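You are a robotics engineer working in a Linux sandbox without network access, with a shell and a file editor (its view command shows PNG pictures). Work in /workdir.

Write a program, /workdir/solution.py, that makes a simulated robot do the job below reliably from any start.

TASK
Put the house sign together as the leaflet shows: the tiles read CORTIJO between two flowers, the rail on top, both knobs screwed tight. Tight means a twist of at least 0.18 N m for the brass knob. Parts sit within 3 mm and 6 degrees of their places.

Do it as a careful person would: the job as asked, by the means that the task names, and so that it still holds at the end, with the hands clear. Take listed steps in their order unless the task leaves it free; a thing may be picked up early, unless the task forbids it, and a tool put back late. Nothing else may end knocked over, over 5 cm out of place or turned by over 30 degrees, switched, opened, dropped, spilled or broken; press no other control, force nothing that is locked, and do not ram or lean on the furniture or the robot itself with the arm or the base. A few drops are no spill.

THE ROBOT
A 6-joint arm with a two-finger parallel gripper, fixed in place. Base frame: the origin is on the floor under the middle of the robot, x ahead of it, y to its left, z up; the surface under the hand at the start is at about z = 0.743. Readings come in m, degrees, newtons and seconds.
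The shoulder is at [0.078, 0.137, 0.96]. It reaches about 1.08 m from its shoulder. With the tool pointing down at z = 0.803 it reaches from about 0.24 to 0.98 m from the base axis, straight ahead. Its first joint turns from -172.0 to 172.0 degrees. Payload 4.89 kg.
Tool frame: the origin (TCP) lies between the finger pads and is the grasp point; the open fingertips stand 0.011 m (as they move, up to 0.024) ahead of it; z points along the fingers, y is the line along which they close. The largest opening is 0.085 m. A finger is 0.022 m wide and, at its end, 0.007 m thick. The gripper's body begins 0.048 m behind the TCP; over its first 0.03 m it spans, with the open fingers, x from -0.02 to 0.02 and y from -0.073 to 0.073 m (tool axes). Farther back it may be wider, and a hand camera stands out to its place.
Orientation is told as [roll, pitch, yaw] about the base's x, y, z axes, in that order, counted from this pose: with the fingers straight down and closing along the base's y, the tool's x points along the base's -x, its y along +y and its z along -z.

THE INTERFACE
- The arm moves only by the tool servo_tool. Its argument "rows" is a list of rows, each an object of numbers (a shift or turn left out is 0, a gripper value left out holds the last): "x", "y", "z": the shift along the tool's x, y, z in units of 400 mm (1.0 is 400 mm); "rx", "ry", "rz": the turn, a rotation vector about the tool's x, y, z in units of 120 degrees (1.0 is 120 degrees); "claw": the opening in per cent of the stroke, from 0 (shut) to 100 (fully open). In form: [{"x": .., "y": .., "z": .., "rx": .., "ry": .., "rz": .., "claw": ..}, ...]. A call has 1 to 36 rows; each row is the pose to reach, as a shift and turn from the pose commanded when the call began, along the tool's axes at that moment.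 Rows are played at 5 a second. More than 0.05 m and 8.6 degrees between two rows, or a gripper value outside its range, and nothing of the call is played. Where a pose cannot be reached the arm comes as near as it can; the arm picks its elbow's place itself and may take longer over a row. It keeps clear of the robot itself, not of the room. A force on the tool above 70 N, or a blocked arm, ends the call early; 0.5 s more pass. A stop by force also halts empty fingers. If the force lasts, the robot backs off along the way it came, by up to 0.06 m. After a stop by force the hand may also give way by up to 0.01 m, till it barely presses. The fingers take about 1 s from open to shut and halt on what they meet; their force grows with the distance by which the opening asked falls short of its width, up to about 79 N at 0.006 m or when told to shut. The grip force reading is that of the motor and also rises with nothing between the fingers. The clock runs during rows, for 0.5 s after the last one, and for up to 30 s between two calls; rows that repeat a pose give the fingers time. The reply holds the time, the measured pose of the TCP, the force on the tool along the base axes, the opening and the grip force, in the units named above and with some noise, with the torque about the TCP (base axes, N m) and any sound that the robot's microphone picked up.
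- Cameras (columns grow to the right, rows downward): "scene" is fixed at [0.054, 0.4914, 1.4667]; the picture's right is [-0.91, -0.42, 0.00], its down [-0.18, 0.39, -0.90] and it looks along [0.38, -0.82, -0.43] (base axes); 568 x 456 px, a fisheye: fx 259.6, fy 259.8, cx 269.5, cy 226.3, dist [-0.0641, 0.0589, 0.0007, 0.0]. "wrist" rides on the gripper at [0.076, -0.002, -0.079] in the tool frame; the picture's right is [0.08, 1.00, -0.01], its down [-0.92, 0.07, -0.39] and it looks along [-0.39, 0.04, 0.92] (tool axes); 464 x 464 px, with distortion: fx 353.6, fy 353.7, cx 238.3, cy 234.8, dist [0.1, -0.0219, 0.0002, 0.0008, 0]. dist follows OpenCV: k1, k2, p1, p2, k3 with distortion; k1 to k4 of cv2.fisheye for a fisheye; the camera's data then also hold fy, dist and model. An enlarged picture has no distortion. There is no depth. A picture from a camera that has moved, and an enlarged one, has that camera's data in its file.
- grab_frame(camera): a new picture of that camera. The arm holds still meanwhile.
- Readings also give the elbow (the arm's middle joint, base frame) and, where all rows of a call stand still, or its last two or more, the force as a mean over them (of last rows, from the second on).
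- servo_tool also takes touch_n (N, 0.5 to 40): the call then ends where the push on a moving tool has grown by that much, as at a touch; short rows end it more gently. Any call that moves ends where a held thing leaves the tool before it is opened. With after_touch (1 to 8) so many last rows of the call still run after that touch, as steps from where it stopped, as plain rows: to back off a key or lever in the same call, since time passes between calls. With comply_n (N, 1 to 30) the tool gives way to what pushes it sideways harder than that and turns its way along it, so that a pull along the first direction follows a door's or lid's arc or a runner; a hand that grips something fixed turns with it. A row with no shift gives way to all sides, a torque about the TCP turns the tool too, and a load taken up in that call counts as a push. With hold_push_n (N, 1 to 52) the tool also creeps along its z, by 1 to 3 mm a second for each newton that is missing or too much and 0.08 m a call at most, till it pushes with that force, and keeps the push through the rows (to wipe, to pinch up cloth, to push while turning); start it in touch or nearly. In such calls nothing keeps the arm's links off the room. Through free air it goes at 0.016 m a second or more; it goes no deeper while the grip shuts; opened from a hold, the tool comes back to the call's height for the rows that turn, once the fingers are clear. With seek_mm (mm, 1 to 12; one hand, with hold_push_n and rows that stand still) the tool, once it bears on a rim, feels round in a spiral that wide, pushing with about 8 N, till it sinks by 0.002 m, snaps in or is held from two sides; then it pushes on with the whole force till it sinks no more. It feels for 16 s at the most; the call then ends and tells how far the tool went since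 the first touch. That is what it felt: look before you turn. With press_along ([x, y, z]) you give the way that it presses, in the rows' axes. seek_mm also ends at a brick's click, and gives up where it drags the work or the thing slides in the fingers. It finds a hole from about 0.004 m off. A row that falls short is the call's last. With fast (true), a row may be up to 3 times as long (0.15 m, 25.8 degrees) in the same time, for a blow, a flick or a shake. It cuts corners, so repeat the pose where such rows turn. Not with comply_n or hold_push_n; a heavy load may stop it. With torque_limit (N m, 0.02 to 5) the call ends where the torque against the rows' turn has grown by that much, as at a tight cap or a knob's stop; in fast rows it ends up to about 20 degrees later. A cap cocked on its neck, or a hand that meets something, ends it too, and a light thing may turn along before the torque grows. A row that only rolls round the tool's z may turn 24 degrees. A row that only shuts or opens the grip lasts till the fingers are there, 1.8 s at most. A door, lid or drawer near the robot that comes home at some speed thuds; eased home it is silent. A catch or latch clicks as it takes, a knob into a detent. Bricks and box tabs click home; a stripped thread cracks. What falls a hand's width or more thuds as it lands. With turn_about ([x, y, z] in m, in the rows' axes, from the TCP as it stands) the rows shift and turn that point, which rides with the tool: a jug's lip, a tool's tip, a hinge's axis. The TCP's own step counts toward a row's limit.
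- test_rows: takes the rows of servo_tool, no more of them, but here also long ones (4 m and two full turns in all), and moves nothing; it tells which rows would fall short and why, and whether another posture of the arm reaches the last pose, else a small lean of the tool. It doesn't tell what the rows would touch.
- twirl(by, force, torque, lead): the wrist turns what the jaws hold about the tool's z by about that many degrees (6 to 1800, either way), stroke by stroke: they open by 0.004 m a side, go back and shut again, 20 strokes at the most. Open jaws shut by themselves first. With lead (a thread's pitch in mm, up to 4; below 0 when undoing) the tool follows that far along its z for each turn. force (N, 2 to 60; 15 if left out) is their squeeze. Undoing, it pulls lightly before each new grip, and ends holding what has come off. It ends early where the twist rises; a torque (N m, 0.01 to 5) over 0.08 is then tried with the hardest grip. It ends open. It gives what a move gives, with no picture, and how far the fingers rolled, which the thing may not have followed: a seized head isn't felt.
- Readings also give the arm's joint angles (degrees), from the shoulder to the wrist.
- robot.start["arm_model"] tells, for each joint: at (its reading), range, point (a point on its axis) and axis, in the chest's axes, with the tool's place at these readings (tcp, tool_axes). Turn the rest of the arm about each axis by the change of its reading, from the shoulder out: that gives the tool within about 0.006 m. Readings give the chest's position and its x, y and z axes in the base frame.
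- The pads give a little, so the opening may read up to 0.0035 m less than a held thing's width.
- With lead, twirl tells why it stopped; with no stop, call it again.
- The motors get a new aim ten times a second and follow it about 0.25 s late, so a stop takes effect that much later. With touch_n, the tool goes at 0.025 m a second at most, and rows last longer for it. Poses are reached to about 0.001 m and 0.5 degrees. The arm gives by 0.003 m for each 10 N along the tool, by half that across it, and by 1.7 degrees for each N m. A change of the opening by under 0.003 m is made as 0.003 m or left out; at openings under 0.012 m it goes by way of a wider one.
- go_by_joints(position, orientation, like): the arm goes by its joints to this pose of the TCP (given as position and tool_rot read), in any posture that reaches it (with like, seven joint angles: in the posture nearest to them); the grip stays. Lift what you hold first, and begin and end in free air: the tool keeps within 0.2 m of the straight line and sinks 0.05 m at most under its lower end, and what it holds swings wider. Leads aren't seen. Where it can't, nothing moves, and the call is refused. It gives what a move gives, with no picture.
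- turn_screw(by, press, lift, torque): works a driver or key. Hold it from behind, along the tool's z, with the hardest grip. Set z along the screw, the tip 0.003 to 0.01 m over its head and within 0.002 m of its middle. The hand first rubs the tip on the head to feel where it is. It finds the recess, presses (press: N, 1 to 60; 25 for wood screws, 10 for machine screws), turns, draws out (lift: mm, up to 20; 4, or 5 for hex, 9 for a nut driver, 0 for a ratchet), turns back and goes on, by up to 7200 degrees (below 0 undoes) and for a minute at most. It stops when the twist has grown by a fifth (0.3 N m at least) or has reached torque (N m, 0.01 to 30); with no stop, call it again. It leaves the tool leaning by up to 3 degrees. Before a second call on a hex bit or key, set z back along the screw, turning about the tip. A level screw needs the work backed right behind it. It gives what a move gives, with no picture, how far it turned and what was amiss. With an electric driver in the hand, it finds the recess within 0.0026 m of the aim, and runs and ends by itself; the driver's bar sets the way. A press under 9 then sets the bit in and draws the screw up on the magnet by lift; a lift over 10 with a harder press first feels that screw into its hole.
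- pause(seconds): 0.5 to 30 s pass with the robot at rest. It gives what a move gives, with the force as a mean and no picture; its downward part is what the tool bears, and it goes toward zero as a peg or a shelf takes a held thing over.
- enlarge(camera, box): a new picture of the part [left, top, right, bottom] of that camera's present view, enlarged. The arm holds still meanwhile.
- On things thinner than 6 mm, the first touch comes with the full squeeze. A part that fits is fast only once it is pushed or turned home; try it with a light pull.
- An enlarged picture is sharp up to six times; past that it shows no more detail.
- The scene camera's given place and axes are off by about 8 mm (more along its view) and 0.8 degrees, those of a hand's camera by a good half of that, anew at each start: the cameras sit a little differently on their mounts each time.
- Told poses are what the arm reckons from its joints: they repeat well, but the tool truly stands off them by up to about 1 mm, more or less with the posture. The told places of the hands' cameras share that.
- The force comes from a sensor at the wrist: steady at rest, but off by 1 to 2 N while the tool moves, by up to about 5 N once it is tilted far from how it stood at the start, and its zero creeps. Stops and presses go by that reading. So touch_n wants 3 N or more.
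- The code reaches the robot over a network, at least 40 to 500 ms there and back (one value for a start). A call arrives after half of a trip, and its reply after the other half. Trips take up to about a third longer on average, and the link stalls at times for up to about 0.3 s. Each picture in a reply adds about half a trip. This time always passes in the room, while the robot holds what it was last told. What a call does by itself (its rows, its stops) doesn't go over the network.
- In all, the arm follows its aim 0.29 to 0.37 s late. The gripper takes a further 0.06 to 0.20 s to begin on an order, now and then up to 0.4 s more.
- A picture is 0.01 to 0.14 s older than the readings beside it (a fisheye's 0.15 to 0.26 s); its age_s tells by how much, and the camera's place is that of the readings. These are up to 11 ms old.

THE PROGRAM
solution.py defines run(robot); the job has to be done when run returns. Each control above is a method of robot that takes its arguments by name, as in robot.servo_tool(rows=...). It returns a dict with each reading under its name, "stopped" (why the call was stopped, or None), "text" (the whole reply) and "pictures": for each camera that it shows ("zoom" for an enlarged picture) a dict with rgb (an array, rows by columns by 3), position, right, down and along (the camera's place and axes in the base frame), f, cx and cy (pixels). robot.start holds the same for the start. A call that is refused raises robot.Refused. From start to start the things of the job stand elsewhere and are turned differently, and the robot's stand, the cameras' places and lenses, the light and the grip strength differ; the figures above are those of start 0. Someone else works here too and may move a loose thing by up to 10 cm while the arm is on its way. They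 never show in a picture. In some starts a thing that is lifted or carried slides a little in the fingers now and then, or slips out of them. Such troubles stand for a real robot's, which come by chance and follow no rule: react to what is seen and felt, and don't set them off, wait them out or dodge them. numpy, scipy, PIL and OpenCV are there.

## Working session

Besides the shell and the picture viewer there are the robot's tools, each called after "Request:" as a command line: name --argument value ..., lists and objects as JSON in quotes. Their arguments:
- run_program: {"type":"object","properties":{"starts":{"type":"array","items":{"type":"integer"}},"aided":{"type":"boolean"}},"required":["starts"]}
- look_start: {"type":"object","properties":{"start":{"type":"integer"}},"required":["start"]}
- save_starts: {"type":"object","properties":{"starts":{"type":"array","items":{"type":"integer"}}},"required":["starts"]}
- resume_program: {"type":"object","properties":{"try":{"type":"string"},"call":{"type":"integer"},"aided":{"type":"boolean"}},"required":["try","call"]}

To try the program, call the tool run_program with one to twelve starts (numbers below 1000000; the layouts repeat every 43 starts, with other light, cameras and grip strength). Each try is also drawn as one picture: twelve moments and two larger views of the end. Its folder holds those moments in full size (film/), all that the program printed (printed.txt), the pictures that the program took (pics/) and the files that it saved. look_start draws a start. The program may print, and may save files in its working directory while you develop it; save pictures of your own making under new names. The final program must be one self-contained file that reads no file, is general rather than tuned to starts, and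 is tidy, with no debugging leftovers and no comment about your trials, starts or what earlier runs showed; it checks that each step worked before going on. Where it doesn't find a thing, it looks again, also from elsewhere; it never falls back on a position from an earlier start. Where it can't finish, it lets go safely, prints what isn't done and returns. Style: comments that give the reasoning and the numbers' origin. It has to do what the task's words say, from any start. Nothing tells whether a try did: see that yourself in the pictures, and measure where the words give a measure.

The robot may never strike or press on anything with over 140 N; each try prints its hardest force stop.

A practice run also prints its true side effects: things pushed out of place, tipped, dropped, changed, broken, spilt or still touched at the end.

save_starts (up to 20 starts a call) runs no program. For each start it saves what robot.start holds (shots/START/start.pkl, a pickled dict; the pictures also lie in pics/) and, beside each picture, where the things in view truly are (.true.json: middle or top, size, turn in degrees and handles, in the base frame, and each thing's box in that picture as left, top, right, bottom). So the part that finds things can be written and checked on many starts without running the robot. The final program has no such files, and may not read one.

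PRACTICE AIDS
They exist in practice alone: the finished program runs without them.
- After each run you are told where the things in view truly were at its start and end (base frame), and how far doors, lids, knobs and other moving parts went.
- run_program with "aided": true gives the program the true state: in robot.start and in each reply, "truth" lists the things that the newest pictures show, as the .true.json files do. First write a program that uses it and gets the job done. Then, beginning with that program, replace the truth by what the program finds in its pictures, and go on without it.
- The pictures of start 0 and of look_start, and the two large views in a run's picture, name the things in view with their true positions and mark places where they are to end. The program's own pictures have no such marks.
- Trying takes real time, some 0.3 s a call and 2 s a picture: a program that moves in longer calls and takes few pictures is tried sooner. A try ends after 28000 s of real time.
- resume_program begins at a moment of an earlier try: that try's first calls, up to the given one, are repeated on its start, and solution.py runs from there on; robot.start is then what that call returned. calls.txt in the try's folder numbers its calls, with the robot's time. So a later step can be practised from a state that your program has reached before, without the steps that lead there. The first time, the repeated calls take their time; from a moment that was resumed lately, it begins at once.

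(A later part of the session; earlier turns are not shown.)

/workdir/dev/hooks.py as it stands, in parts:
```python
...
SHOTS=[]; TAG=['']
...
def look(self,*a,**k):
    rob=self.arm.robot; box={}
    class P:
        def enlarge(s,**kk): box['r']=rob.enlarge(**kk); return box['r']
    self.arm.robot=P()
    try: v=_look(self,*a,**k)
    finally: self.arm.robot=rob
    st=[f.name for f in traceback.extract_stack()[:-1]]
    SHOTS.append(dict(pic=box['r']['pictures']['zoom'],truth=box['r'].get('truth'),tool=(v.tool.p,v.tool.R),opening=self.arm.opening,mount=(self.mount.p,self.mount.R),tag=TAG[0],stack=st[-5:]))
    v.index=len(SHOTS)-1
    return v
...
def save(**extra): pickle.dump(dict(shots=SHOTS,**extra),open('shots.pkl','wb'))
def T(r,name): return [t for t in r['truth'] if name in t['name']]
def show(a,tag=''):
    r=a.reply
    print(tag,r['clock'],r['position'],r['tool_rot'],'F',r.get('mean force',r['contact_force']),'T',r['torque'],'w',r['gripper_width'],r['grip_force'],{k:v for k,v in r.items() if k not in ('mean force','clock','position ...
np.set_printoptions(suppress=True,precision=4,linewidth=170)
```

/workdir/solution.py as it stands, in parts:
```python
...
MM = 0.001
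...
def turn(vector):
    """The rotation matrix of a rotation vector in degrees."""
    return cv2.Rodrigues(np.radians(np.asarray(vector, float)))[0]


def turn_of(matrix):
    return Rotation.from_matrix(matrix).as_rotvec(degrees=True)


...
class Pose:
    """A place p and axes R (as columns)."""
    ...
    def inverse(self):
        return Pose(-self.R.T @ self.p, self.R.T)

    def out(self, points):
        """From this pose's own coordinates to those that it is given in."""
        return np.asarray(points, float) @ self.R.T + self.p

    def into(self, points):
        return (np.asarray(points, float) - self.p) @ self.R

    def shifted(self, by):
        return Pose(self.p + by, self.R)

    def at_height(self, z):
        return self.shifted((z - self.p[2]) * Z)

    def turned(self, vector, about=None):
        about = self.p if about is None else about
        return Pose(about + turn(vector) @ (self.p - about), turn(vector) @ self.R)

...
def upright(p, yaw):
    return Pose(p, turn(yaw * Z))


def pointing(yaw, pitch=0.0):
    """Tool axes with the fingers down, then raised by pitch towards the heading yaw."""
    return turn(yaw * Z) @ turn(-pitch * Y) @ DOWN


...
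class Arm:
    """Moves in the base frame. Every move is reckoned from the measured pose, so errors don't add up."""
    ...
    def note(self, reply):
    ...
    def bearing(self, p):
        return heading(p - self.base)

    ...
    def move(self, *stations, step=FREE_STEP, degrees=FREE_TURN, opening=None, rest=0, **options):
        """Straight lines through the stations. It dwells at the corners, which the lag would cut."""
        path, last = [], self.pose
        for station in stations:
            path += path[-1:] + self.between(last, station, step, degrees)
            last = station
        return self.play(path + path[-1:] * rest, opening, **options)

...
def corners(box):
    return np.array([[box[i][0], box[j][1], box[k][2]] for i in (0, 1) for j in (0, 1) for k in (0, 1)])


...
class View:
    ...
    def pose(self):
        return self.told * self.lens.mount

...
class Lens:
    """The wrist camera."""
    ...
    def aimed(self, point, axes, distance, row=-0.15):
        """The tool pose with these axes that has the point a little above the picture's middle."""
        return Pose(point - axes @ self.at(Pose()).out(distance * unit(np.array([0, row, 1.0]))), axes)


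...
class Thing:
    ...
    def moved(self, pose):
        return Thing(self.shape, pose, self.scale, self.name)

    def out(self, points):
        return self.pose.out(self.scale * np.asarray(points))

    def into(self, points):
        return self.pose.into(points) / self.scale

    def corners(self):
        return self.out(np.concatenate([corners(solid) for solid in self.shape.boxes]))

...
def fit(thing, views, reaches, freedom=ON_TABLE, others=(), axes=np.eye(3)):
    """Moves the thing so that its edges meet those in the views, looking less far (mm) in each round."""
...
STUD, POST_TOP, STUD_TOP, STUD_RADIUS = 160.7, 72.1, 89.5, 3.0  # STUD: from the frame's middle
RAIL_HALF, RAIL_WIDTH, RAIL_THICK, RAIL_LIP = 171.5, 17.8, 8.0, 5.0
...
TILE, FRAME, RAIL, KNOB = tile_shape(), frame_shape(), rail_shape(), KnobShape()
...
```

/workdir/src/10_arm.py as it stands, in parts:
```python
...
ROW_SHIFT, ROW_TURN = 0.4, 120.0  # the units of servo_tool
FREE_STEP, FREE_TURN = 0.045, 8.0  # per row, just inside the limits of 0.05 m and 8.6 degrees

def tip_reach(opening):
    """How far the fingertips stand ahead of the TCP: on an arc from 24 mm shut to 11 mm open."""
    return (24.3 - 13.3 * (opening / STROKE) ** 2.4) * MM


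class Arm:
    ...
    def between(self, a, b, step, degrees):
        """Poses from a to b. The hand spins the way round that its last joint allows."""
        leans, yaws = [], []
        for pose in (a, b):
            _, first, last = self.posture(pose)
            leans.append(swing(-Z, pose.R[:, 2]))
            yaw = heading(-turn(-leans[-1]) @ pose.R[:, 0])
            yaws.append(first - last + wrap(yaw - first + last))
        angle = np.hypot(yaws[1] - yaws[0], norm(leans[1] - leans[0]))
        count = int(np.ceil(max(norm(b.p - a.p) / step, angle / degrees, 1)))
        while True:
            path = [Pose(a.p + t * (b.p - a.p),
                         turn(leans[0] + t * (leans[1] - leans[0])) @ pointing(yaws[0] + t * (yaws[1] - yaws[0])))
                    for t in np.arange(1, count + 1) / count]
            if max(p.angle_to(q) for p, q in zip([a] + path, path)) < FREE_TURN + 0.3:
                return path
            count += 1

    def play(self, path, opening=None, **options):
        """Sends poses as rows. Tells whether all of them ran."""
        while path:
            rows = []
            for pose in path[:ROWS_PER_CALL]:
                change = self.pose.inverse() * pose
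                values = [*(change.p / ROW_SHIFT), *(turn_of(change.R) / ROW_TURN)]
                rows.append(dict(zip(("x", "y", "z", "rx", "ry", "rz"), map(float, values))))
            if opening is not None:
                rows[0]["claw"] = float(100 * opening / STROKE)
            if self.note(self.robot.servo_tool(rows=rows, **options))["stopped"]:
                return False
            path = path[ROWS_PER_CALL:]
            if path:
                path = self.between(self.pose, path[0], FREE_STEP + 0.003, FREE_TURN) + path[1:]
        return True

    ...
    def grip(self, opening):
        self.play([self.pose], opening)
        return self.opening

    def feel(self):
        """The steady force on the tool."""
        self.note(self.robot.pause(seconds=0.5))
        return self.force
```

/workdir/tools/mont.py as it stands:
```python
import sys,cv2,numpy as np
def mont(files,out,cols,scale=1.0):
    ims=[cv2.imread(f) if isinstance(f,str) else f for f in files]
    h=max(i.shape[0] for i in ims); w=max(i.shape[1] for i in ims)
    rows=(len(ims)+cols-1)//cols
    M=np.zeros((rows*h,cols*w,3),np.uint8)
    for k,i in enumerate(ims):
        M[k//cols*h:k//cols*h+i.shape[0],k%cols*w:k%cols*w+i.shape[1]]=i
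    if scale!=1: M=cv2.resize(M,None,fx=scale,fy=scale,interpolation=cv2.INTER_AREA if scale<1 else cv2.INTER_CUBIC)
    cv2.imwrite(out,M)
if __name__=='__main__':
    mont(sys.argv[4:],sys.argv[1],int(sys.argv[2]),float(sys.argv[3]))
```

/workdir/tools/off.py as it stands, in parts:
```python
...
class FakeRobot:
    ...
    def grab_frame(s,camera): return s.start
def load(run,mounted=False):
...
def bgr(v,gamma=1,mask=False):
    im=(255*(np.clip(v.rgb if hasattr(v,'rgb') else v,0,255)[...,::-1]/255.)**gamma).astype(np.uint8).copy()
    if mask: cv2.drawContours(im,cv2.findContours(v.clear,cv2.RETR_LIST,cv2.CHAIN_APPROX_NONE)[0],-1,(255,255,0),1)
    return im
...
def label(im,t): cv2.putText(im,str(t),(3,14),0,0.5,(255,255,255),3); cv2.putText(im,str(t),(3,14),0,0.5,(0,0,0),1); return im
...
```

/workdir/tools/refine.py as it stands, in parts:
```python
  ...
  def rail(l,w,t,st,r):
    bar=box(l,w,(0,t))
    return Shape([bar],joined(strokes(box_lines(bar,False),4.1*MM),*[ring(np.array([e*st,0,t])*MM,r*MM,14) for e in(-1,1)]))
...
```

```bash
cd /workdir && cat > /tmp/a.py <<'E'
import sys; sys.path.insert(0,'tools')
from off import *
a,L,V=load('runs/009_start6',True)
print([(v.index,v.tag) for v in V])
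mont([label(bgr(v,0.8),f'{v.index} {v.tag}') for v in V[8:20]],'/tmp/m.png',4,0.85)
E
python3 /tmp/a.py; tail -8 runs/009_start6/calls.txt | cut -c1-200
```

```text
[(0, 'survey'), (1, 'survey'), (2, 'survey'), (3, 'survey'), (4, 'survey'), (5, 'survey'), (6, 'survey'), (7, 'survey'), (8, 'pockets'), (9, 'pockets'), (10, 'pockets'), (11, 'pregrasp'), (12, 'inhand'), (13, 'inhand'), (14, 'placed'), (15, 'pregrasp'), (16, 'inhand'), (17, 'inhand'), (18, 'placed'), (19, 'pregrasp'), (20, 'inhand'), (21, 'inhand'), (22, 'placed'), (23, 'pregrasp'), (24, 'inhand'), (25, 'inhand'), (26, 'placed'), (27, 'pregrasp'), (28, 'inhand'), (29, 'inhand'), (30, 'placed'), (31, 'pregrasp'), (32, 'inhand'), (33, 'inhand'), (34, 'placed'), (35, 'pregrasp'), (36, 'inhand'), (37, 'inhand'), (38, 'placed'), (39, 'pregrasp'), (40, 'inhand'), (41, 'inhand'), (42, 'placed'), (43, 'pregrasp'), (44, 'inhand'), (45, 'inhand'), (46, 'placed')]
151 271.8 s enlarge
152 272.9 s servo_tool
153 273.9 s servo_tool
154 277.9 s servo_tool
155 279.1 s pause
156 280.6 s servo_tool
157 282.1 s servo_tool
158 282.4 s enlarge
```

View /tmp/m.png

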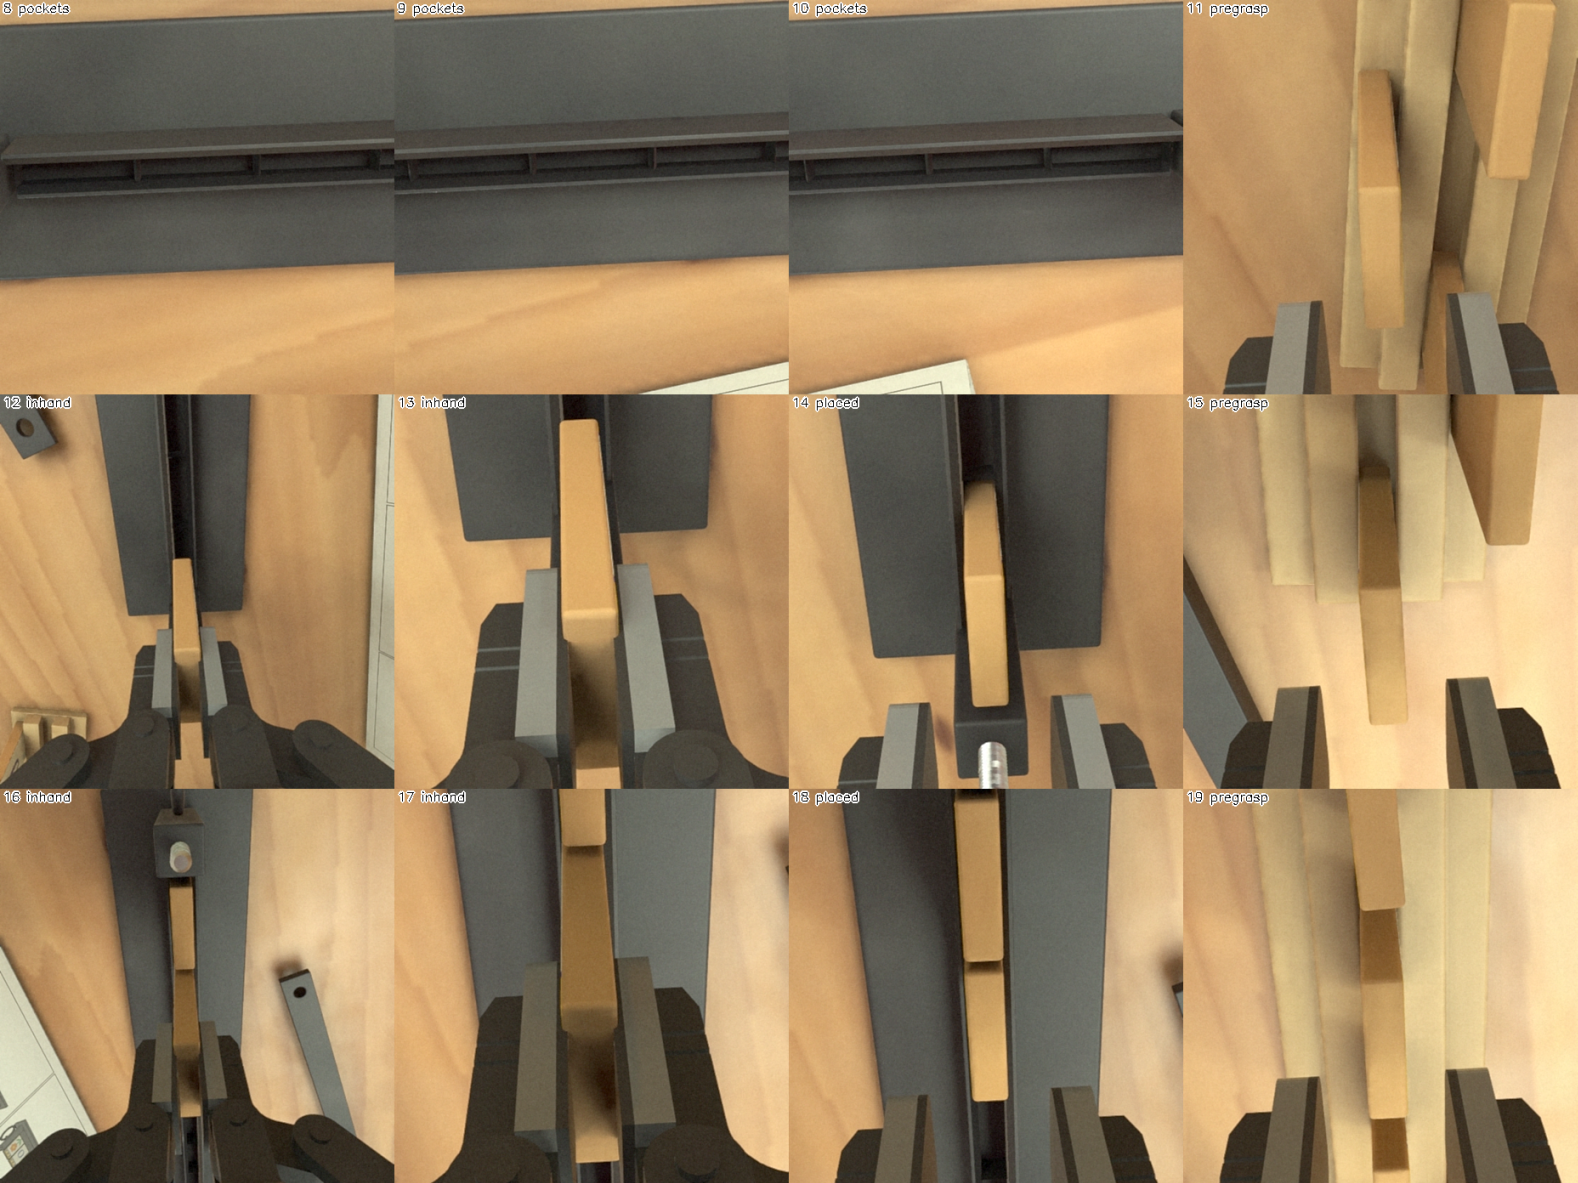

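View /workdir/runs/009_start6/film.png

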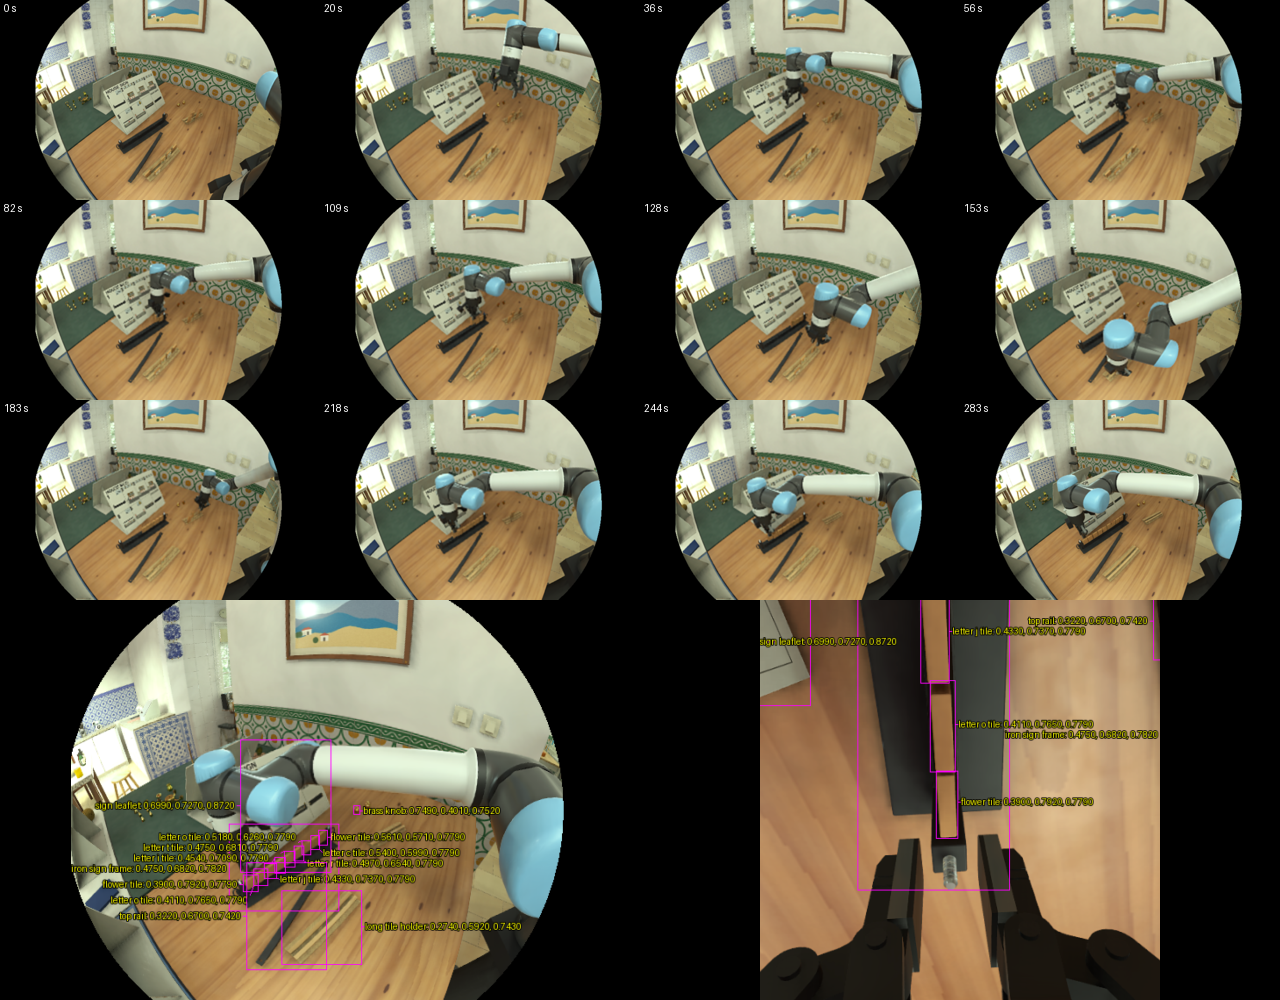

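```bash
cd /workdir && grep -A3 ease runs/009_start6/printed.txt | grep ease | head -18; cat > dev/exp2.py <<'E'
def run(robot):
    a=Arm(robot)
    a.move(a.pose.shifted(0.06*Z)); P=Pose([0.4751,0.6814,0.92],pointing(127.74)); a.move(P,rest=2)
    def rep(t): 
        d=P.inverse()*a.pose
        print(t,np.round(d.p*1000,2),np.round(turn_of(d.R),2),a.reply['joint angles'])
    rep('start')
    def go(**k):
        row={n:(v/400 if len(n)==1 else v/120) for n,v in k.items()}
        a.note(robot.servo_tool(rows=[row])); rep(k)
    for i in range(3): go(x=0)
    for n,st in (('x',.3),('y',.3),('rz',.1),('ry',.1)):
        for i in range(6): go(**{n:st})
        for i in range(9): go(**{n:-st})
        for i in range(3): go(**{n:st})
    print(a.reply['text'])
    print(robot.grab_frame(camera='wrist')['pictures']['wrist']['right'])
E
cat src/*.py dev/hooks.py dev/exp2.py > solution.py
```

```text
   ease 34 [0.0973 0.11   0.6719] [ 0.28 -0.04 -0.14]
   ease 29 [-0.7027  0.21   -0.5281] [-0.28  0.03  0.36]
   ease 34 [-0.2015  0.7181  0.1711] [ 0.24  0.18 -0.24]
   ease 29 [-0.0015 -0.2819  0.0711] [-0.12  0.16 -0.24]
   ease 34 [ 0.3458 -0.2086  0.3726] [0.02 0.14 0.16]
   ease 29 [-0.7542 -0.2086  0.0726] [-0.12 -0.34 -0.34]
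   ease 34 [-0.715  -0.1371 -0.1274] [-0.06  0.08  0.36]
   ease 29 [ 0.285   0.1629 -0.0274] [ 0.02  0.14 -0.14]
   ease 34 [0.0926 0.592  0.2736] [ 0.12 -0.16 -0.14]
   ease 29 [-0.1074 -0.308  -0.0264] [ 0.12 -0.16 -0.14]
   ease 34 [ 0.7035  0.2167 -0.2258] [ 0.2  -0.1   0.06]
   ease 29 [-0.3965  0.1167  0.1742] [-0.36 -0.03  0.06]
   ease 34 [-0.2889 -0.2295  0.1718] [-0.06  0.08  0.16]
   ease 29 [-0.0889  0.3705 -0.6282] [0.36 0.03 0.16]
   ease 34 [-0.2677  0.1944 -0.3277] [0.3  0.11 0.46]
   ease 29 [0.9323 0.3944 0.7723] [-0.2   0.1  -0.14]
   ease 34 [0.1678 0.0707 0.5733] [0.08 0.06 0.26]
   ease 29 [-0.0322  0.1707 -0.1267] [0.08 0.06 0.26]
```

Request:
resume_program --try "009_start6" --call 157 --aided true

```text
start 6: the program ran to its end; ended at 362 s after 78 calls; force stops 0; side effects: none; picture: runs/010_start6/film.png
truly, at the start (base frame, m): iron sign frame middle [0.475, 0.682, 0.782], turned 128.0 degrees; flower tile middle [0.584, 0.296, 0.772], turned 122.0 degrees; letter c tile middle [0.205, 0.67, 0.772], turned 135.0 degrees; letter o tile middle [0.305, 0.559, 0.772], turned -48.0 degrees; letter r tile middle [0.336, 0.525, 0.772], turned 135.0 degrees; letter t tile middle [0.215, 0.625, 0.772], turned -48.0 degrees; letter i tile middle [0.626, 0.258, 0.772], turned 116.0 degrees; letter j tile middle [0.549, 0.371, 0.772], turned 117.0 degrees; letter o tile middle [0.588, 0.337, 0.772], turned 117.0 degrees; flower tile middle [0.274, 0.593, 0.772], turned -48.0 degrees; top rail middle [0.322, 0.67, 0.742], turned -32.0 degrees; brass knob middle [0.749, 0.401, 0.752], turned -37.0 degrees; long tile holder middle [0.274, 0.593, 0.743], turned -48.0 degrees
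truly, at the end (base frame, m): iron sign frame middle [0.475, 0.682, 0.782], turned 128.0 degrees; flower tile middle [0.561, 0.571, 0.779], turned 128.0 degrees; letter c tile middle [0.54, 0.599, 0.779], turned 128.0 degrees; letter o tile middle [0.518, 0.626, 0.779], turned 128.0 degrees; letter r tile middle [0.497, 0.654, 0.779], turned 128.0 degrees; letter t tile middle [0.475, 0.681, 0.779], turned 128.0 degrees; letter i tile middle [0.454, 0.709, 0.779], turned 128.0 degrees; letter j tile middle [0.433, 0.737, 0.779], turned 127.0 degrees; letter o tile middle [0.411, 0.765, 0.779], turned 128.0 degrees; flower tile middle [0.39, 0.792, 0.779], turned 128.0 degrees; top rail middle [0.322, 0.67, 0.742], turned -32.0 degrees; brass knob middle [0.749, 0.401, 0.752], turned -37.0 degrees; sign leaflet middle [0.699, 0.727, 0.872], turned -42.0 degrees; long tile holder middle [0.274, 0.592, 0.743], turned -48.0 degrees; short tile holder middle [0.598, 0.317, 0.743], turned -64.0 degrees
48.9, 45.9, 0.0, 57.9, 104.0, 89.8, -79.1]
{'rz': 0.1} [ 0.45 -0.41 -0.4 ] [ 0.2  -0.2  -0.26] [48.9, 45.9, 0.0, 57.9, 104.0, 89.8, -79.1]
{'rz': 0.1} [ 0.45 -0.41 -0.4 ] [ 0.2  -0.2  -0.26] [48.9, 45.9, 0.0, 57.9, 104.0, 89.8, -79.1]
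{'rz': 0.1} [ 0.51 -0.49 -0.4 ] [ 0.2  -0.2  -0.26] [48.9, 45.9, 0.0, 57.9, 104.0, 89.8, -79.1]
{'ry': 0.1} [ 0.45 -0.41 -0.4 ] [ 0.2  -0.2  -0.26] [48.9, 45.9, 0.0, 57.9, 104.0, 89.8, -79.1]
{'ry': 0.1} [ 0.51 -0.49 -0.4 ] [ 0.2  -0.2  -0.26] [48.9, 45.9, 0.0, 57.9, 104.0, 89.8, -79.1]
{'ry': 0.1} [ 0.45 -0.41 -0.3 ] [-0.2   0.2  -0.26] [49.0, 46.2, 0.0, 57.3, 103.3, 90.2, -79.0]
{'ry': 0.1} [ 0.37 -0.47 -0.5 ] [ 0.2   0.5  -0.26] [49.1, 46.0, 0.0, 57.6, 103.8, 90.6, -78.9]
{'ry': 0.1} [ 0.31 -0.4  -0.4 ] [ 0.2   0.5  -0.26] [49.1, 46.0, 0.0, 57.6, 103.8, 90.6, -78.9]
{'ry': 0.1} [ 0.31 -0.4  -0.4 ] [ 0.2   0.5  -0.26] [49.1, 46.0, 0.0, 57.6, 103.8, 90.6, -78.9]
{'ry': -0.1} [ 0.31 -0.4  -0.4 ] [ 0.2   0.5  -0.26] [49.1, 46.0, 0.0, 57.6, 103.8, 90.6, -78.9]
{'ry': -0.1} [ 0.31 -0.4  -0.4 ] [ 0.2   0.5  -0.26] [49.1, 46.0, 0.0, 57.6, 103.8, 90.6, -78.9]
{'ry': -0.1} [ 0.31 -0.4  -0.4 ] [ 0.2   0.5  -0.26] [49.1, 46.0, 0.0, 57.6, 103.8, 90.5, -78.9]
{'ry': -0.1} [ 0.31 -0.4  -0.4 ] [ 0.2   0.5  -0.26] [49.1, 46.0, 0.0, 57.6, 103.8, 90.6, -78.9]
{'ry': -0.1} [ 0.31 -0.4  -0.4 ] [ 0.2   0.5  -0.26] [49.1, 46.0, 0.0, 57.6, 103.8, 90.6, -78.9]
{'ry': -0.1} [ 0.1 -0.3 -0.4] [ 0.2  -0.2  -0.26] [48.9, 45.9, 0.0, 57.9, 104.0, 89.8, -79.1]
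{'ry': -0.1} [ 0.1 -0.3 -0.3] [ 0.2  -0.2  -0.26] [48.9, 45.9, 0.0, 57.9, 104.0, 89.9, -79.1]
{'ry': -0.1} [ 0.1 -0.3 -0.3] [ 0.2  -0.2  -0.26] [48.9, 45.9, 0.0, 57.9, 104.0, 89.9, -79.1]
{'ry': -0.1} [ 0.1 -0.3 -0.3] [ 0.2  -0.2  -0.26] [48.9, 45.9, 0.0, 57.9, 104.0, 89.8, -79.1]
{'ry': 0.1} [ 0.1 -0.3 -0.3] [ 0.2  -0.2  -0.26] [48.9, 45.9, 0.0, 57.9, 104.0, 89.9, -79.1]
{'ry': 0.1} [ 0.1 -0.3 -0.4] [ 0.2  -0.2  -0.26] [48.9, 45.9, 0.0, 57.9, 104.0, 89.9, -79.1]
{'ry': 0.1} [ 0.1 -0.3 -0.3] [ 0.2  -0.2  -0.26] [48.9, 45.9, 0.0, 57.9, 104.0, 89.9, -79.1]
clock: 361.6
position: [0.4754, 0.6815, 0.9203]
tool_rot: [-0.2, -0.2, 128.0]
contact_force: [0.5, 0.3, 0.0]
torque: [-0.06, 0.08, -0.02]
gripper_width: 0.0204
grip_force: 0.0
joint angles: [48.9, 45.9, 0.0, 57.9, 104.0, 89.9, -79.1]
elbow: [0.255, 0.235, 1.2562]
joints allow a turn about the tool's z of: [250.0, -90.0]
chest position: [0.0001, 0.0002, 0.9599]
chest axes: [[1.0, 0.0, 0.0], [0.0, 1.0, 0.0], [0.0, 0.0, 1.0]]
[-0.8066 -0.5902  0.0356]
```

```bash
cd /workdir && head -60 runs/010_start6/printed.txt; python3 -c "
import pickle
s=pickle.load(open('shots/6/start.pkl','rb')); print(s['arm_model'])"
```

```text
start [-0.26 -0.32 -0.6 ] [-0.2   0.2   0.24] [49.0, 46.2, 0.0, 57.3, 103.3, 90.1, -78.5]
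{'x': 0} [-0.26 -0.32 -0.6 ] [-0.2   0.2   0.24] [49.0, 46.2, 0.0, 57.3, 103.3, 90.2, -78.5]
{'x': 0} [-0.26 -0.32 -0.6 ] [-0.2   0.2   0.24] [49.0, 46.2, 0.0, 57.3, 103.3, 90.2, -78.5]
{'x': 0} [-0.26 -0.32 -0.6 ] [-0.2   0.2   0.24] [49.0, 46.2, 0.0, 57.3, 103.3, 90.1, -78.5]
{'x': 0.3} [-0.26 -0.32 -0.6 ] [-0.2   0.2   0.24] [49.0, 46.2, 0.0, 57.3, 103.3, 90.1, -78.5]
{'x': 0.3} [-0.26 -0.32 -0.6 ] [-0.2   0.2   0.24] [49.0, 46.2, 0.0, 57.3, 103.3, 90.2, -78.5]
{'x': 0.3} [-0.26 -0.32 -0.6 ] [-0.2   0.2   0.24] [49.0, 46.2, 0.0, 57.3, 103.3, 90.2, -78.5]
{'x': 0.3} [ 1.31 -0.38 -0.8 ] [-0.2   0.2   0.24] [48.9, 46.1, 0.0, 57.4, 103.3, 90.1, -78.6]
{'x': 0.3} [ 1.31 -0.38 -0.7 ] [-0.2   0.2   0.24] [48.9, 46.1, 0.0, 57.4, 103.3, 90.2, -78.6]
{'x': 0.3} [ 1.31 -0.38 -0.8 ] [-0.2   0.2   0.24] [48.9, 46.1, 0.0, 57.4, 103.3, 90.1, -78.6]
{'x': -0.3} [ 1.31 -0.38 -0.8 ] [-0.2   0.2   0.24] [48.9, 46.1, 0.0, 57.4, 103.3, 90.2, -78.6]
{'x': -0.3} [ 1.31 -0.38 -0.8 ] [-0.2   0.2   0.24] [48.9, 46.1, 0.0, 57.4, 103.3, 90.2, -78.6]
{'x': -0.3} [ 1.31 -0.38 -0.8 ] [-0.2   0.2   0.24] [48.9, 46.1, 0.0, 57.4, 103.3, 90.2, -78.6]
{'x': -0.3} [-0.05 -0.42 -0.5 ] [-0.2   0.2   0.24] [49.0, 46.2, 0.0, 57.3, 103.3, 90.2, -78.5]
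{'x': -0.3} [-0.05 -0.42 -0.5 ] [-0.2   0.2   0.24] [49.0, 46.2, 0.0, 57.3, 103.3, 90.1, -78.5]
{'x': -0.3} [ 0.01 -0.5  -0.5 ] [-0.2   0.2   0.24] [49.0, 46.2, 0.0, 57.3, 103.3, 90.2, -78.5]
{'x': -0.3} [ 0.01 -0.5  -0.5 ] [-0.2   0.2   0.24] [49.0, 46.2, 0.0, 57.3, 103.3, 90.1, -78.5]
{'x': -0.3} [ 0.01 -0.5  -0.5 ] [-0.2   0.2   0.24] [49.0, 46.2, 0.0, 57.3, 103.3, 90.2, -78.5]
{'x': -0.3} [-1.52 -0.16 -0.4 ] [-0.2   0.2   0.24] [49.1, 46.3, 0.0, 57.1, 103.2, 90.2, -78.4]
{'x': 0.3} [-1.52 -0.16 -0.5 ] [-0.2   0.2   0.24] [49.1, 46.3, 0.0, 57.1, 103.2, 90.2, -78.4]
{'x': 0.3} [-0.04 -0.28 -0.6 ] [-0.2   0.2   0.24] [49.0, 46.2, 0.0, 57.3, 103.3, 90.1, -78.5]
{'x': 0.3} [-0.02 -0.14 -0.5 ] [-0.2   0.2   0.24] [49.0, 46.2, 0.0, 57.3, 103.3, 90.2, -78.5]
{'y': 0.3} [-0.1 -0.2 -0.6] [-0.2   0.2   0.24] [49.0, 46.2, 0.0, 57.3, 103.3, 90.2, -78.5]
{'y': 0.3} [-0.1 -0.2 -0.5] [-0.2   0.2   0.24] [49.0, 46.2, 0.0, 57.3, 103.3, 90.1, -78.5]
{'y': 0.3} [-0.11  0.8  -0.8 ] [-0.1   0.2   0.24] [49.1, 46.0, 0.0, 57.7, 103.5, 90.1, -78.5]
{'y': 0.3} [-0.17  0.88 -0.5 ] [-0.2   0.2   0.24] [49.1, 46.0, 0.0, 57.7, 103.4, 90.1, -78.5]
{'y': 0.3} [-0.17  0.88 -0.6 ] [-0.2   0.2   0.24] [49.1, 46.0, 0.0, 57.7, 103.4, 90.2, -78.5]
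{'y': 0.3} [-0.17  0.88 -0.6 ] [-0.2   0.2   0.24] [49.1, 46.0, 0.0, 57.7, 103.4, 90.2, -78.5]
{'y': -0.3} [-0.17  0.88 -0.6 ] [-0.2   0.2   0.24] [49.1, 46.0, 0.0, 57.7, 103.4, 90.1, -78.5]
{'y': -0.3} [-0.17  0.88 -0.6 ] [-0.2   0.2   0.24] [49.1, 46.0, 0.0, 57.7, 103.4, 90.1, -78.5]
{'y': -0.3} [-0.17  0.88 -0.6 ] [-0.2   0.2   0.24] [49.1, 46.0, 0.0, 57.7, 103.4, 90.2, -78.5]
{'y': -0.3} [-0.17  0.88 -0.6 ] [-0.2   0.2   0.24] [49.1, 46.0, 0.0, 57.7, 103.4, 90.2, -78.5]
{'y': -0.3} [-0.1 -0.2 -0.3] [-0.2   0.2   0.24] [49.0, 46.2, 0.0, 57.3, 103.3, 90.1, -78.5]
{'y': -0.3} [-0.24 -0.18 -0.3 ] [-0.2   0.2   0.24] [49.0, 46.1, 0.0, 57.4, 103.3, 90.1, -78.5]
{'y': -0.3} [-0.16 -0.12 -0.3 ] [-0.2   0.2   0.24] [49.0, 46.2, 0.0, 57.4, 103.3, 90.2, -78.5]
{'y': -0.3} [-0.3  -1.24  0.  ] [-0.2   0.2   0.24] [49.0, 46.4, 0.0, 57.0, 103.1, 90.2, -78.5]
{'y': -0.3} [-0.36 -1.17 -0.3 ] [-0.2   0.2   0.24] [49.0, 46.3, 0.0, 57.1, 103.2, 90.1, -78.5]
{'y': 0.3} [-0.36 -1.17 -0.2 ] [-0.2   0.2   0.24] [49.0, 46.3, 0.0, 57.1, 103.2, 90.1, -78.5]
{'y': 0.3} [-0.36 -1.17 -0.2 ] [-0.2   0.2   0.24] [49.0, 46.3, 0.0, 57.1, 103.2, 90.1, -78.5]
{'y': 0.3} [ 0.49 -0.63 -0.5 ] [-0.1   0.2   0.24] [49.0, 46.2, 0.0, 57.3, 103.3, 90.1, -78.5]
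{'rz': 0.1} [ 0.51 -0.49 -0.3 ] [-0.2   0.2   0.24] [49.0, 46.2, 0.0, 57.3, 103.3, 90.2, -78.5]
{'rz': 0.1} [ 0.51 -0.49 -0.3 ] [-0.2   0.2   0.24] [49.0, 46.2, 0.0, 57.3, 103.3, 90.1, -78.5]
{'rz': 0.1} [ 0.51 -0.49 -0.3 ] [-0.2   0.2   0.24] [49.0, 46.2, 0.0, 57.3, 103.3, 90.1, -78.5]
{'rz': 0.1} [ 0.51 -0.49 -0.3 ] [-0.2   0.2   0.24] [49.0, 46.2, 0.0, 57.3, 103.3, 90.2, -78.5]
{'rz': 0.1} [ 0.51 -0.49 -0.3 ] [-0.2   0.2   0.24] [49.0, 46.2, 0.0, 57.3, 103.3, 90.2, -78.5]
{'rz': 0.1} [ 0.51 -0.49 -0.4 ] [ 0.2  -0.2   0.74] [48.9, 45.9, 0.0, 57.9, 104.0, 89.8, -78.1]
{'rz': -0.1} [ 0.59 -0.43 -0.4 ] [ 0.2  -0.2   0.74] [48.9, 45.9, 0.0, 57.9, 104.0, 89.9, -78.1]
{'rz': -0.1} [ 0.45 -0.41 -0.4 ] [ 0.2  -0.2   0.24] [48.9, 45.9, 0.0, 57.9, 104.0, 89.9, -78.6]
{'rz': -0.1} [ 0.45 -0.41 -0.4 ] [ 0.2  -0.2   0.24] [48.9, 45.9, 0.0, 57.9, 104.0, 89.9, -78.6]
{'rz': -0.1} [ 0.45 -0.41 -0.4 ] [ 0.2  -0.2   0.24] [48.9, 45.9, 0.0, 57.9, 104.0, 89.9, -78.6]
{'rz': -0.1} [ 0.51 -0.49 -0.4 ] [ 0.2  -0.2   0.24] [48.9, 45.9, 0.0, 57.9, 104.0, 89.9, -78.6]
{'rz': -0.1} [ 0.51 -0.49 -0.4 ] [ 0.2  -0.2   0.24] [48.9, 45.9, 0.0, 57.9, 104.0, 89.9, -78.6]
{'rz': -0.1} [ 0.45 -0.41 -0.4 ] [ 0.2  -0.2  -0.26] [48.9, 45.9, 0.0, 57.9, 104.0, 89.8, -79.1]
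{'rz': -0.1} [ 0.45 -0.41 -0.4 ] [ 0.2  -0.2  -0.26] [48.9, 45.9, 0.0, 57.9, 104.0, 89.8, -79.1]
{'rz': -0.1} [ 0.51 -0.49 -0.4 ] [ 0.2  -0.2  -0.26] [48.9, 45.9, 0.0, 57.9, 104.0, 89.8, -79.1]
{'rz': 0.1} [ 0.45 -0.41 -0.4 ] [ 0.2  -0.2  -0.26] [48.9, 45.9, 0.0, 57.9, 104.0, 89.8, -79.1]
{'rz': 0.1} [ 0.45 -0.41 -0.4 ] [ 0.2  -0.2  -0.26] [48.9, 45.9, 0.0, 57.9, 104.0, 89.8, -79.1]
{'rz': 0.1} [ 0.51 -0.49 -0.4 ] [ 0.2  -0.2  -0.26] [48.9, 45.9, 0.0, 57.9, 104.0, 89.8, -79.1]
{'ry': 0.1} [ 0.45 -0.41 -0.4 ] [ 0.2  -0.2  -0.26] [48.9, 45.9, 0.0, 57.9, 104.0, 89.8, -79.1]
{'ry': 0.1} [ 0.51 -0.49 -0.4 ] [ 0.2  -0.2  -0.26] [48.9, 45.9, 0.0, 57.9, 104.0, 89.8, -79.1]
{'at': [79.17, 6.02, 0.0, 105.7, 111.71, 89.98, 79.17], 'range': [[-170.0, 170.0], [-95.0, 112.0], [0.0, 0.0], [2.0, 164.0], [-66.0, 273.0], [-170.0, 170.0], [-175.0, 175.0]], 'point': [[0.06, 0.0, 0.0], [-0.0755, 0.0259, 0.0], [-0.0755, 0.0259, 0.0], [0.0615, 0.0451, 0.4227], [0.1299, 0.4028, 0.2776], [0.0052, 0.4266, 0.2776], [0.0239, 0.5248, 0.1776]], 'axis': [[0.0, 0.0, 1.0], [-0.9822, 0.1878, 0.0], [0.0, 0.0, 0.0], [-0.9822, 0.1878, 0.0], [0.9822, -0.1878, 0.0], [-0.1878, -0.9822, 0.0002], [-0.0003, -0.0002, -1.0]], 'slides': [False, False, False, False, False, False, False], 'tcp': [0.0239, 0.5248, 0.0355], 'tool_axes': [[-1.0, 0.0, 0.0003], [0.0, 1.0, -0.0002], [-0.0003, -0.0002, -1.0]]}
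```

```bash
cd /workdir
python3 - <<'E'
p='src/10_arm.py'; s=open(p).read()
s=s.replace("""                change = self.pose.inverse() * pose
                values = [*(change.p / ROW_SHIFT), *(turn_of(change.R) / ROW_TURN)]
""","""                # The arm follows in steps of 1 mm and 0.5 degrees along the base axes. Asking
                # for whole steps leaves half a step of error at the most.
                shift = np.rint((pose.p - self.pose.p) / MM) * MM
                twist = np.rint(turn_of(pose.R @ self.pose.R.T) / 0.5) * 0.5
                values = [*(shift @ self.pose.R / ROW_SHIFT), *(twist @ self.pose.R / ROW_TURN)]
""")
s=s.replace("FREE_STEP, FREE_TURN = 0.045, 8.0","FREE_STEP, FREE_TURN = 0.045, 7.5").replace("< FREE_TURN + 0.3","< FREE_TURN + 0.2")
open(p,'w').write(s)
E
cat > dev/exp3.py <<'E'
def run(robot):
    a=Arm(robot); L=Lens(a)
    try: job(robot,a,L)
    finally: save()
def job(robot,a,L):
    zt=0.7352; L.mount=Pose([0.0024075,0.0009347,0.0034034],turn([0.2184,-0.3757,0.3306])); L.doubt=MM; s=1.04397
    frame=Thing(FRAME,upright([0.4751,0.6814,0.7352],127.74),s); rail=Thing(RAIL,upright([0.3223,0.6702,0.7404],-31.79+180),s)
    high=zt+0.19; a.move(a.pose.at_height(high),opening=0.036)
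    for t,h in ((frame,POST_TOP),(rail,RAIL_THICK)):
        V=[]; TAG[0]='ends'
        for e in (-1,1):
            P=t.out(np.array([e*STUD,0,h])*MM); a.move(L.aimed(P,pointing(t.pose.yaw-180,0),0.2,row=-0.42),rest=1); V.append(L.look(P,0.04))
        p0=t.pose; fit(t,V,(3,1.5,1),(10,10,0,0,0,10,0.01)); print('refit',(t.pose.p-p0.p)*1000,t.pose.yaw-p0.yaw,t.scale,t.match)
    g=Pose([0,0,tip_reach(0.018)+0.002-RAIL_LIP*MM*s],pointing(180))
    a.move((rail.pose*g).at_height(high),(rail.pose*g).shifted(0.03*Z)); a.move(rail.pose*g,step=0.006,touch_n=6); f0=a.feel(); show(a,'down'); a.grip(0); show(a,'grip')
    hold=a.pose.inverse()*rail.pose; print('hold',hold.p*1000,turn_of(hold.R@g.R)); hold=Pose(hold.p*[1,0,1],g.inverse().R)
    a.move(a.pose.shifted(0.02*Z),step=0.007); a.feel(); show(a,'lifted')
    seat=frame.pose*Pose(POST_TOP*MM*s*Z); P=seat*hold.inverse()
    a.move(a.pose.at_height(high),P.at_height(high),P.shifted(0.035*Z),step=0.03,rest=2); TAG[0]='inhand'; v=L.look()
    h=fit(rail.moved(a.pose*hold),[v],(2,1),(0,1,0,0,0,1,0),axes=a.pose.R); h2=a.pose.inverse()*h.pose; print('  inhand',(h2.p-hold.p)*1000,turn_of(h2.R@hold.R.T),h.match)
    for dx,dy,dr in ((0,0,0),(1,0,0),(-1,0,0),(0,1,0),(0,-1,0),(2,0,0),(-2,0,0),(0,2,0),(0,-2,0),(0,0,.5),(0,0,-.5),(0,1.5,.5),(0,0,0)):
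        Q=P.shifted(seat.R@[dx*MM,dy*MM,0]).turned(dr*Z)
        a.move(Q.shifted(0.028*Z)); a.move(Q.shifted(0.022*Z),rest=2); f0=a.force; t0=np.array(a.reply['torque'])
        print('try',dx,dy,dr,'holes',seat.into((a.pose*hold).out([[-STUD*MM*s,0,0],[STUD*MM*s,0,0]])).ravel().round(4)*1000)
        a.move(a.pose.shifted(-0.012*Z),step=0.001,touch_n=5); a.feel()
        print('      ->',a.reply['stopped'],seat.into((a.pose*hold).out([[-STUD*MM*s,0,0],[STUD*MM*s,0,0]])).ravel().round(4)*1000,'F',((a.force-f0)@seat.R).round(1),'T',((a.reply['torque']-t0)@seat.R).round(2))
        a.move(a.pose.at_height(P.p[2]+0.028),step=0.005)
    L.look()
E
cat src/*.py dev/hooks.py dev/exp3.py > solution.py
```

```text
(no output)
```

Request:
resume_program --try "009_start6" --call 157 --aided true

```text
start 6: the program ran to its end; ended at 424 s after 84 calls; force stops 0; side effects: sign rail is still touched; picture: runs/011_start6/film.png
truly, at the start (base frame, m): iron sign frame middle [0.475, 0.682, 0.782], turned 128.0 degrees; flower tile middle [0.584, 0.296, 0.772], turned 122.0 degrees; letter c tile middle [0.205, 0.67, 0.772], turned 135.0 degrees; letter o tile middle [0.305, 0.559, 0.772], turned -48.0 degrees; letter r tile middle [0.336, 0.525, 0.772], turned 135.0 degrees; letter t tile middle [0.215, 0.625, 0.772], turned -48.0 degrees; letter i tile middle [0.626, 0.258, 0.772], turned 116.0 degrees; letter j tile middle [0.549, 0.371, 0.772], turned 117.0 degrees; letter o tile middle [0.588, 0.337, 0.772], turned 117.0 degrees; flower tile middle [0.274, 0.593, 0.772], turned -48.0 degrees; top rail middle [0.322, 0.67, 0.742], turned -32.0 degrees; brass knob middle [0.749, 0.401, 0.752], turned -37.0 degrees; long tile holder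 middle [0.274, 0.593, 0.743], turned -48.0 degrees
truly, at the end (base frame, m): iron sign frame middle [0.475, 0.681, 0.782], turned 128.0 degrees; flower tile middle [0.561, 0.57, 0.779], turned 128.0 degrees; letter c tile middle [0.54, 0.598, 0.779], turned 128.0 degrees; letter o tile middle [0.518, 0.626, 0.779], turned 128.0 degrees; letter r tile middle [0.497, 0.653, 0.779], turned 128.0 degrees; letter t tile middle [0.475, 0.68, 0.779], turned 128.0 degrees; letter i tile middle [0.454, 0.708, 0.779], turned 128.0 degrees; letter j tile middle [0.433, 0.736, 0.779], turned 127.0 degrees; letter o tile middle [0.411, 0.764, 0.779], turned 128.0 degrees; flower tile middle [0.39, 0.791, 0.779], turned 128.0 degrees; top rail middle [0.476, 0.681, 0.84], turned -52.0 degrees; brass knob middle [0.749, 0.401, 0.752], turned -37.0 degrees; sign leaflet middle [0.699, 0.727, 0.872], turned -42.0 degrees; long tile holder middle [0.274, 0.592, 0.743], turned -48.0 degrees; short tile holder middle [0.598, 0.317, 0.743], turned -64.0 degrees
0.7611] [0.0, -0.1, -32.0] F [0.24, 0.0, 0.19] T [-0.02, 0.01, -0.01] w 0.0364 0.2 
grip 305.2 [0.3216, 0.6695, 0.7612] [0.0, -0.1, -32.0] F [0.32, 0.07, 0.38] T [0.03, 0.02, 0.0] w 0.0188 58.6 
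hold [-0.2013  1.0931 20.8004] [-0.0002  0.1    -0.2299]
lifted 307.8 [0.3213, 0.6691, 0.781] [-0.1, -0.1, -32.0] F [0.07, 0.4, -3.17] T [-0.1, 0.05, -0.03] w 0.0188 58.4 
  inhand [0.     0.3766 0.    ] [-0.      0.     -0.0863] 0.9331807479583069
try 0 0 0 holes [-168.1    0.9   23.3  167.4    1.    22.7]
      -> None [-168.3    0.6   10.8  167.2    0.8   10.2] F [0.2 0.1 0.1] T [0.04 0.01 0.02]
try 1 0 0 holes [-167.2   -0.3   21.8  168.3   -0.2   21.2]
      -> None [-167.     0.3    9.4  168.5   -0.1    8.8] F [-0.   0.1  0.1] T [ 0.    0.   -0.02]
try -1 0 0 holes [-168.8   -0.1   22.8  166.7    0.1   22.2]
      -> None [-168.4    0.1   10.3  167.2   -0.3   10.3] F [2.2 0.4 0.2] T [-0.05 -0.04 -0.04]
try 0 1 0 holes [-168.1    1.6   22.5  167.4    1.8   21.9]
      -> None [-168.     1.4   11.4  167.6    1.5   10.8] F [0.2 0.2 0.1] T [0.02 0.01 0.03]
try 0 -1 0 holes [-167.9   -1.2   23.   167.6   -1.    22.4]
      -> None [-168.4   -1.    15.3  167.1   -0.3    8.8] F [ 0.9 -0.2  3.9] T [0.01 0.62 0.08]
try 2 0 0 holes [-164.8   -1.1   22.8  170.7   -1.    22.2]
      -> None [-164.8   -1.    15.1  170.7   -0.9   15.1] F [-0.2  0.1  0.3] T [-0.03 -0.1   0.02]
try -2 0 0 holes [-169.3    0.5   21.8  166.3    0.6   21.2]
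      -> None [-168.8    0.6   10.5  166.7    0.1    9.9] F [2.7 0.2 0.6] T [-0.09  0.05 -0.02]
try 0 2 0 holes [-168.1    1.8   22.1  167.4    1.9   21.5]
      -> None [-168.4    1.4   10.   167.2    1.6   10. ] F [-0.  -2.5  0.6] T [-0.08 -0.01  0.01]
try 0 -2 0 holes [-167.5   -1.9   22.2  168.1   -1.8   21.6]
      -> None [-167.1   -2.4   14.9  168.5   -2.3   14.9] F [-0.   0.1  0.1] T [ 0.05 -0.03  0.01]
try 0 0 0.5 holes [-168.3   -1.7   22.2  167.2    1.4   21.6]
      -> None [-168.9   -1.4   14.7  166.5    1.1    7.1] F [0.7 0.  4.9] T [-0.07  0.69  0.01]
try 0 0 -0.5 holes [-167.8    0.9   21.5  167.7   -1.9   20.9]
      -> None [-167.6    0.2    9.5  167.9   -2.    15.4] F [-0.4  0.5  2. ] T [ 0.01 -0.4  -0.02]
try 0 1.5 0.5 holes [-168.2   -0.6   22.1  167.4    1.9   22.1]
      -> None [-168.2    0.2    9.4  167.4    2.1    9.4] F [-0.   0.9 -0. ] T [-0.07 -0.04 -0.09]
try 0 0 0 holes [-168.6    0.4   22.2  166.9    0.    22.2]
      -> None [-168.6    0.4    9.8  167.     0.5    9.8] F [-0.2  0.3  0. ] T [ 0.05 -0.    0.  ]
```

```bash
cd /workdir
cat > dev/exp4.py <<'E'
def run(robot):
    a=Arm(robot); L=Lens(a)
    try: job(robot,a,L)
    finally: save()
def job(robot,a,L):
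    zt=0.7352; L.mount=Pose([0.0024075,0.0009347,0.0034034],turn([0.2184,-0.3757,0.3306])); L.doubt=MM; s=1.04397
    frame=Thing(FRAME,upright([0.4751,0.6808,0.7352],127.74),s); high=zt+0.19
    seat=frame.pose*Pose(POST_TOP*MM*s*Z)
    a.move(a.pose.shifted(-0.032*Z),step=0.0015,touch_n=6); a.feel(); show(a,'rail down'); print('short',a.pose.p[2]-0.0208-seat.p[2])
    a.grip(0.036); a.move(a.pose.at_height(high),step=0.02)
    rail=Thing(RAIL,seat,s); V=[]; TAG[0]='railends'
    for e in (-1,1):
        P=rail.out(np.array([e*STUD,0,8])*MM)
        for y in (-180,-90):
            a.move(L.aimed(P,pointing(frame.pose.yaw+y,0),0.18,row=-0.2),rest=1); V.append(L.look(P,0.03))
    fit(rail,V,(3,1.5,1),(10,10,3,0,1,10,0)); print('rail',seat.into(rail.pose.p)*1000,turn_of(seat.R.T@rail.pose.R),rail.match)
    for e,p in ((-1,[0.7499,0.4016]),(1,[0.7769,0.3456])):
        k=Thing(KNOB,upright([*p,zt],0),s); gz=tip_reach(0.025)+0.003
        G=Pose(k.pose.p+gz*Z,pointing(30)); a.move(a.pose.at_height(high),G.at_height(high),G.shifted(0.05*Z),opening=0.045,rest=1)
        TAG[0]='knobpre'; v=L.look(k.corners(),0.01); fit(k,[v],(3,1.5,1),(10,10,0,0,0,0,0)); print('knob',k.pose.p,k.match)
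        G=Pose(k.pose.p+gz*Z,pointing(30)); a.move(G,step=0.005,touch_n=6); a.grip(0); show(a,'grip')
        hold=a.pose.inverse()*k.pose; print('hold',hold.p*1000)
        top=rail.out(np.array([e*STUD,0,RAIL_THICK])*MM); P=Pose(top+hold.p[2]*Z,pointing(a.bearing(top)+90))
        a.move(a.pose.at_height(high),P.at_height(high),P.shifted(0.025*Z),rest=2); show(a,'over')
        TAG[0]='knobhand'; h=k.moved(a.pose*hold); v=L.look(h.corners(),0.006); fit(h,[v],(3,1.5,1),(3,3,0,0,0,0,0),axes=a.pose.R); hold=a.pose.inverse()*h.pose; print('inhand',hold.p*1000,h.match)
        P=Pose(top-P.R@hold.p,P.R); a.move(P.shifted(0.014*Z)); print('err',((a.pose*hold).p-top)*1000)
        a.move(a.pose.shifted(-0.014*Z),step=0.001,touch_n=4); a.feel(); show(a,'touch'); print('err',((a.pose*hold).p-top)*1000)
        L.look(h.corners(),0.006); print([ (t['centre'],t['yaw']) for t in SHOTS[-1]['truth'] if 'brass knob' in t['name']])
        for i in range(10 if e<0 else 2):
            r=a.note(robot.twirl(by=360 if e<0 else 1800,lead=1.0,force=15,torque=0.3)); show(a,'twirl'); print(r['stopped'],'err',((a.pose*hold).p-top)*1000,a.roll)
            TAG[0]='twirled'; L.look(top+0.015*Z,0.03); print([ t for t in SHOTS[-1]['truth'] if 'brass knob' in t['name']])
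            if i==0: print(r['text'])
            if 'twist' in r['text'] or r['stopped']: print(r['text']); break
        a.grip(0.045); a.move(a.pose.at_height(high),step=0.02)
E
cat src/*.py dev/hooks.py dev/exp4.py > solution.py
```

```text
(no output)
```

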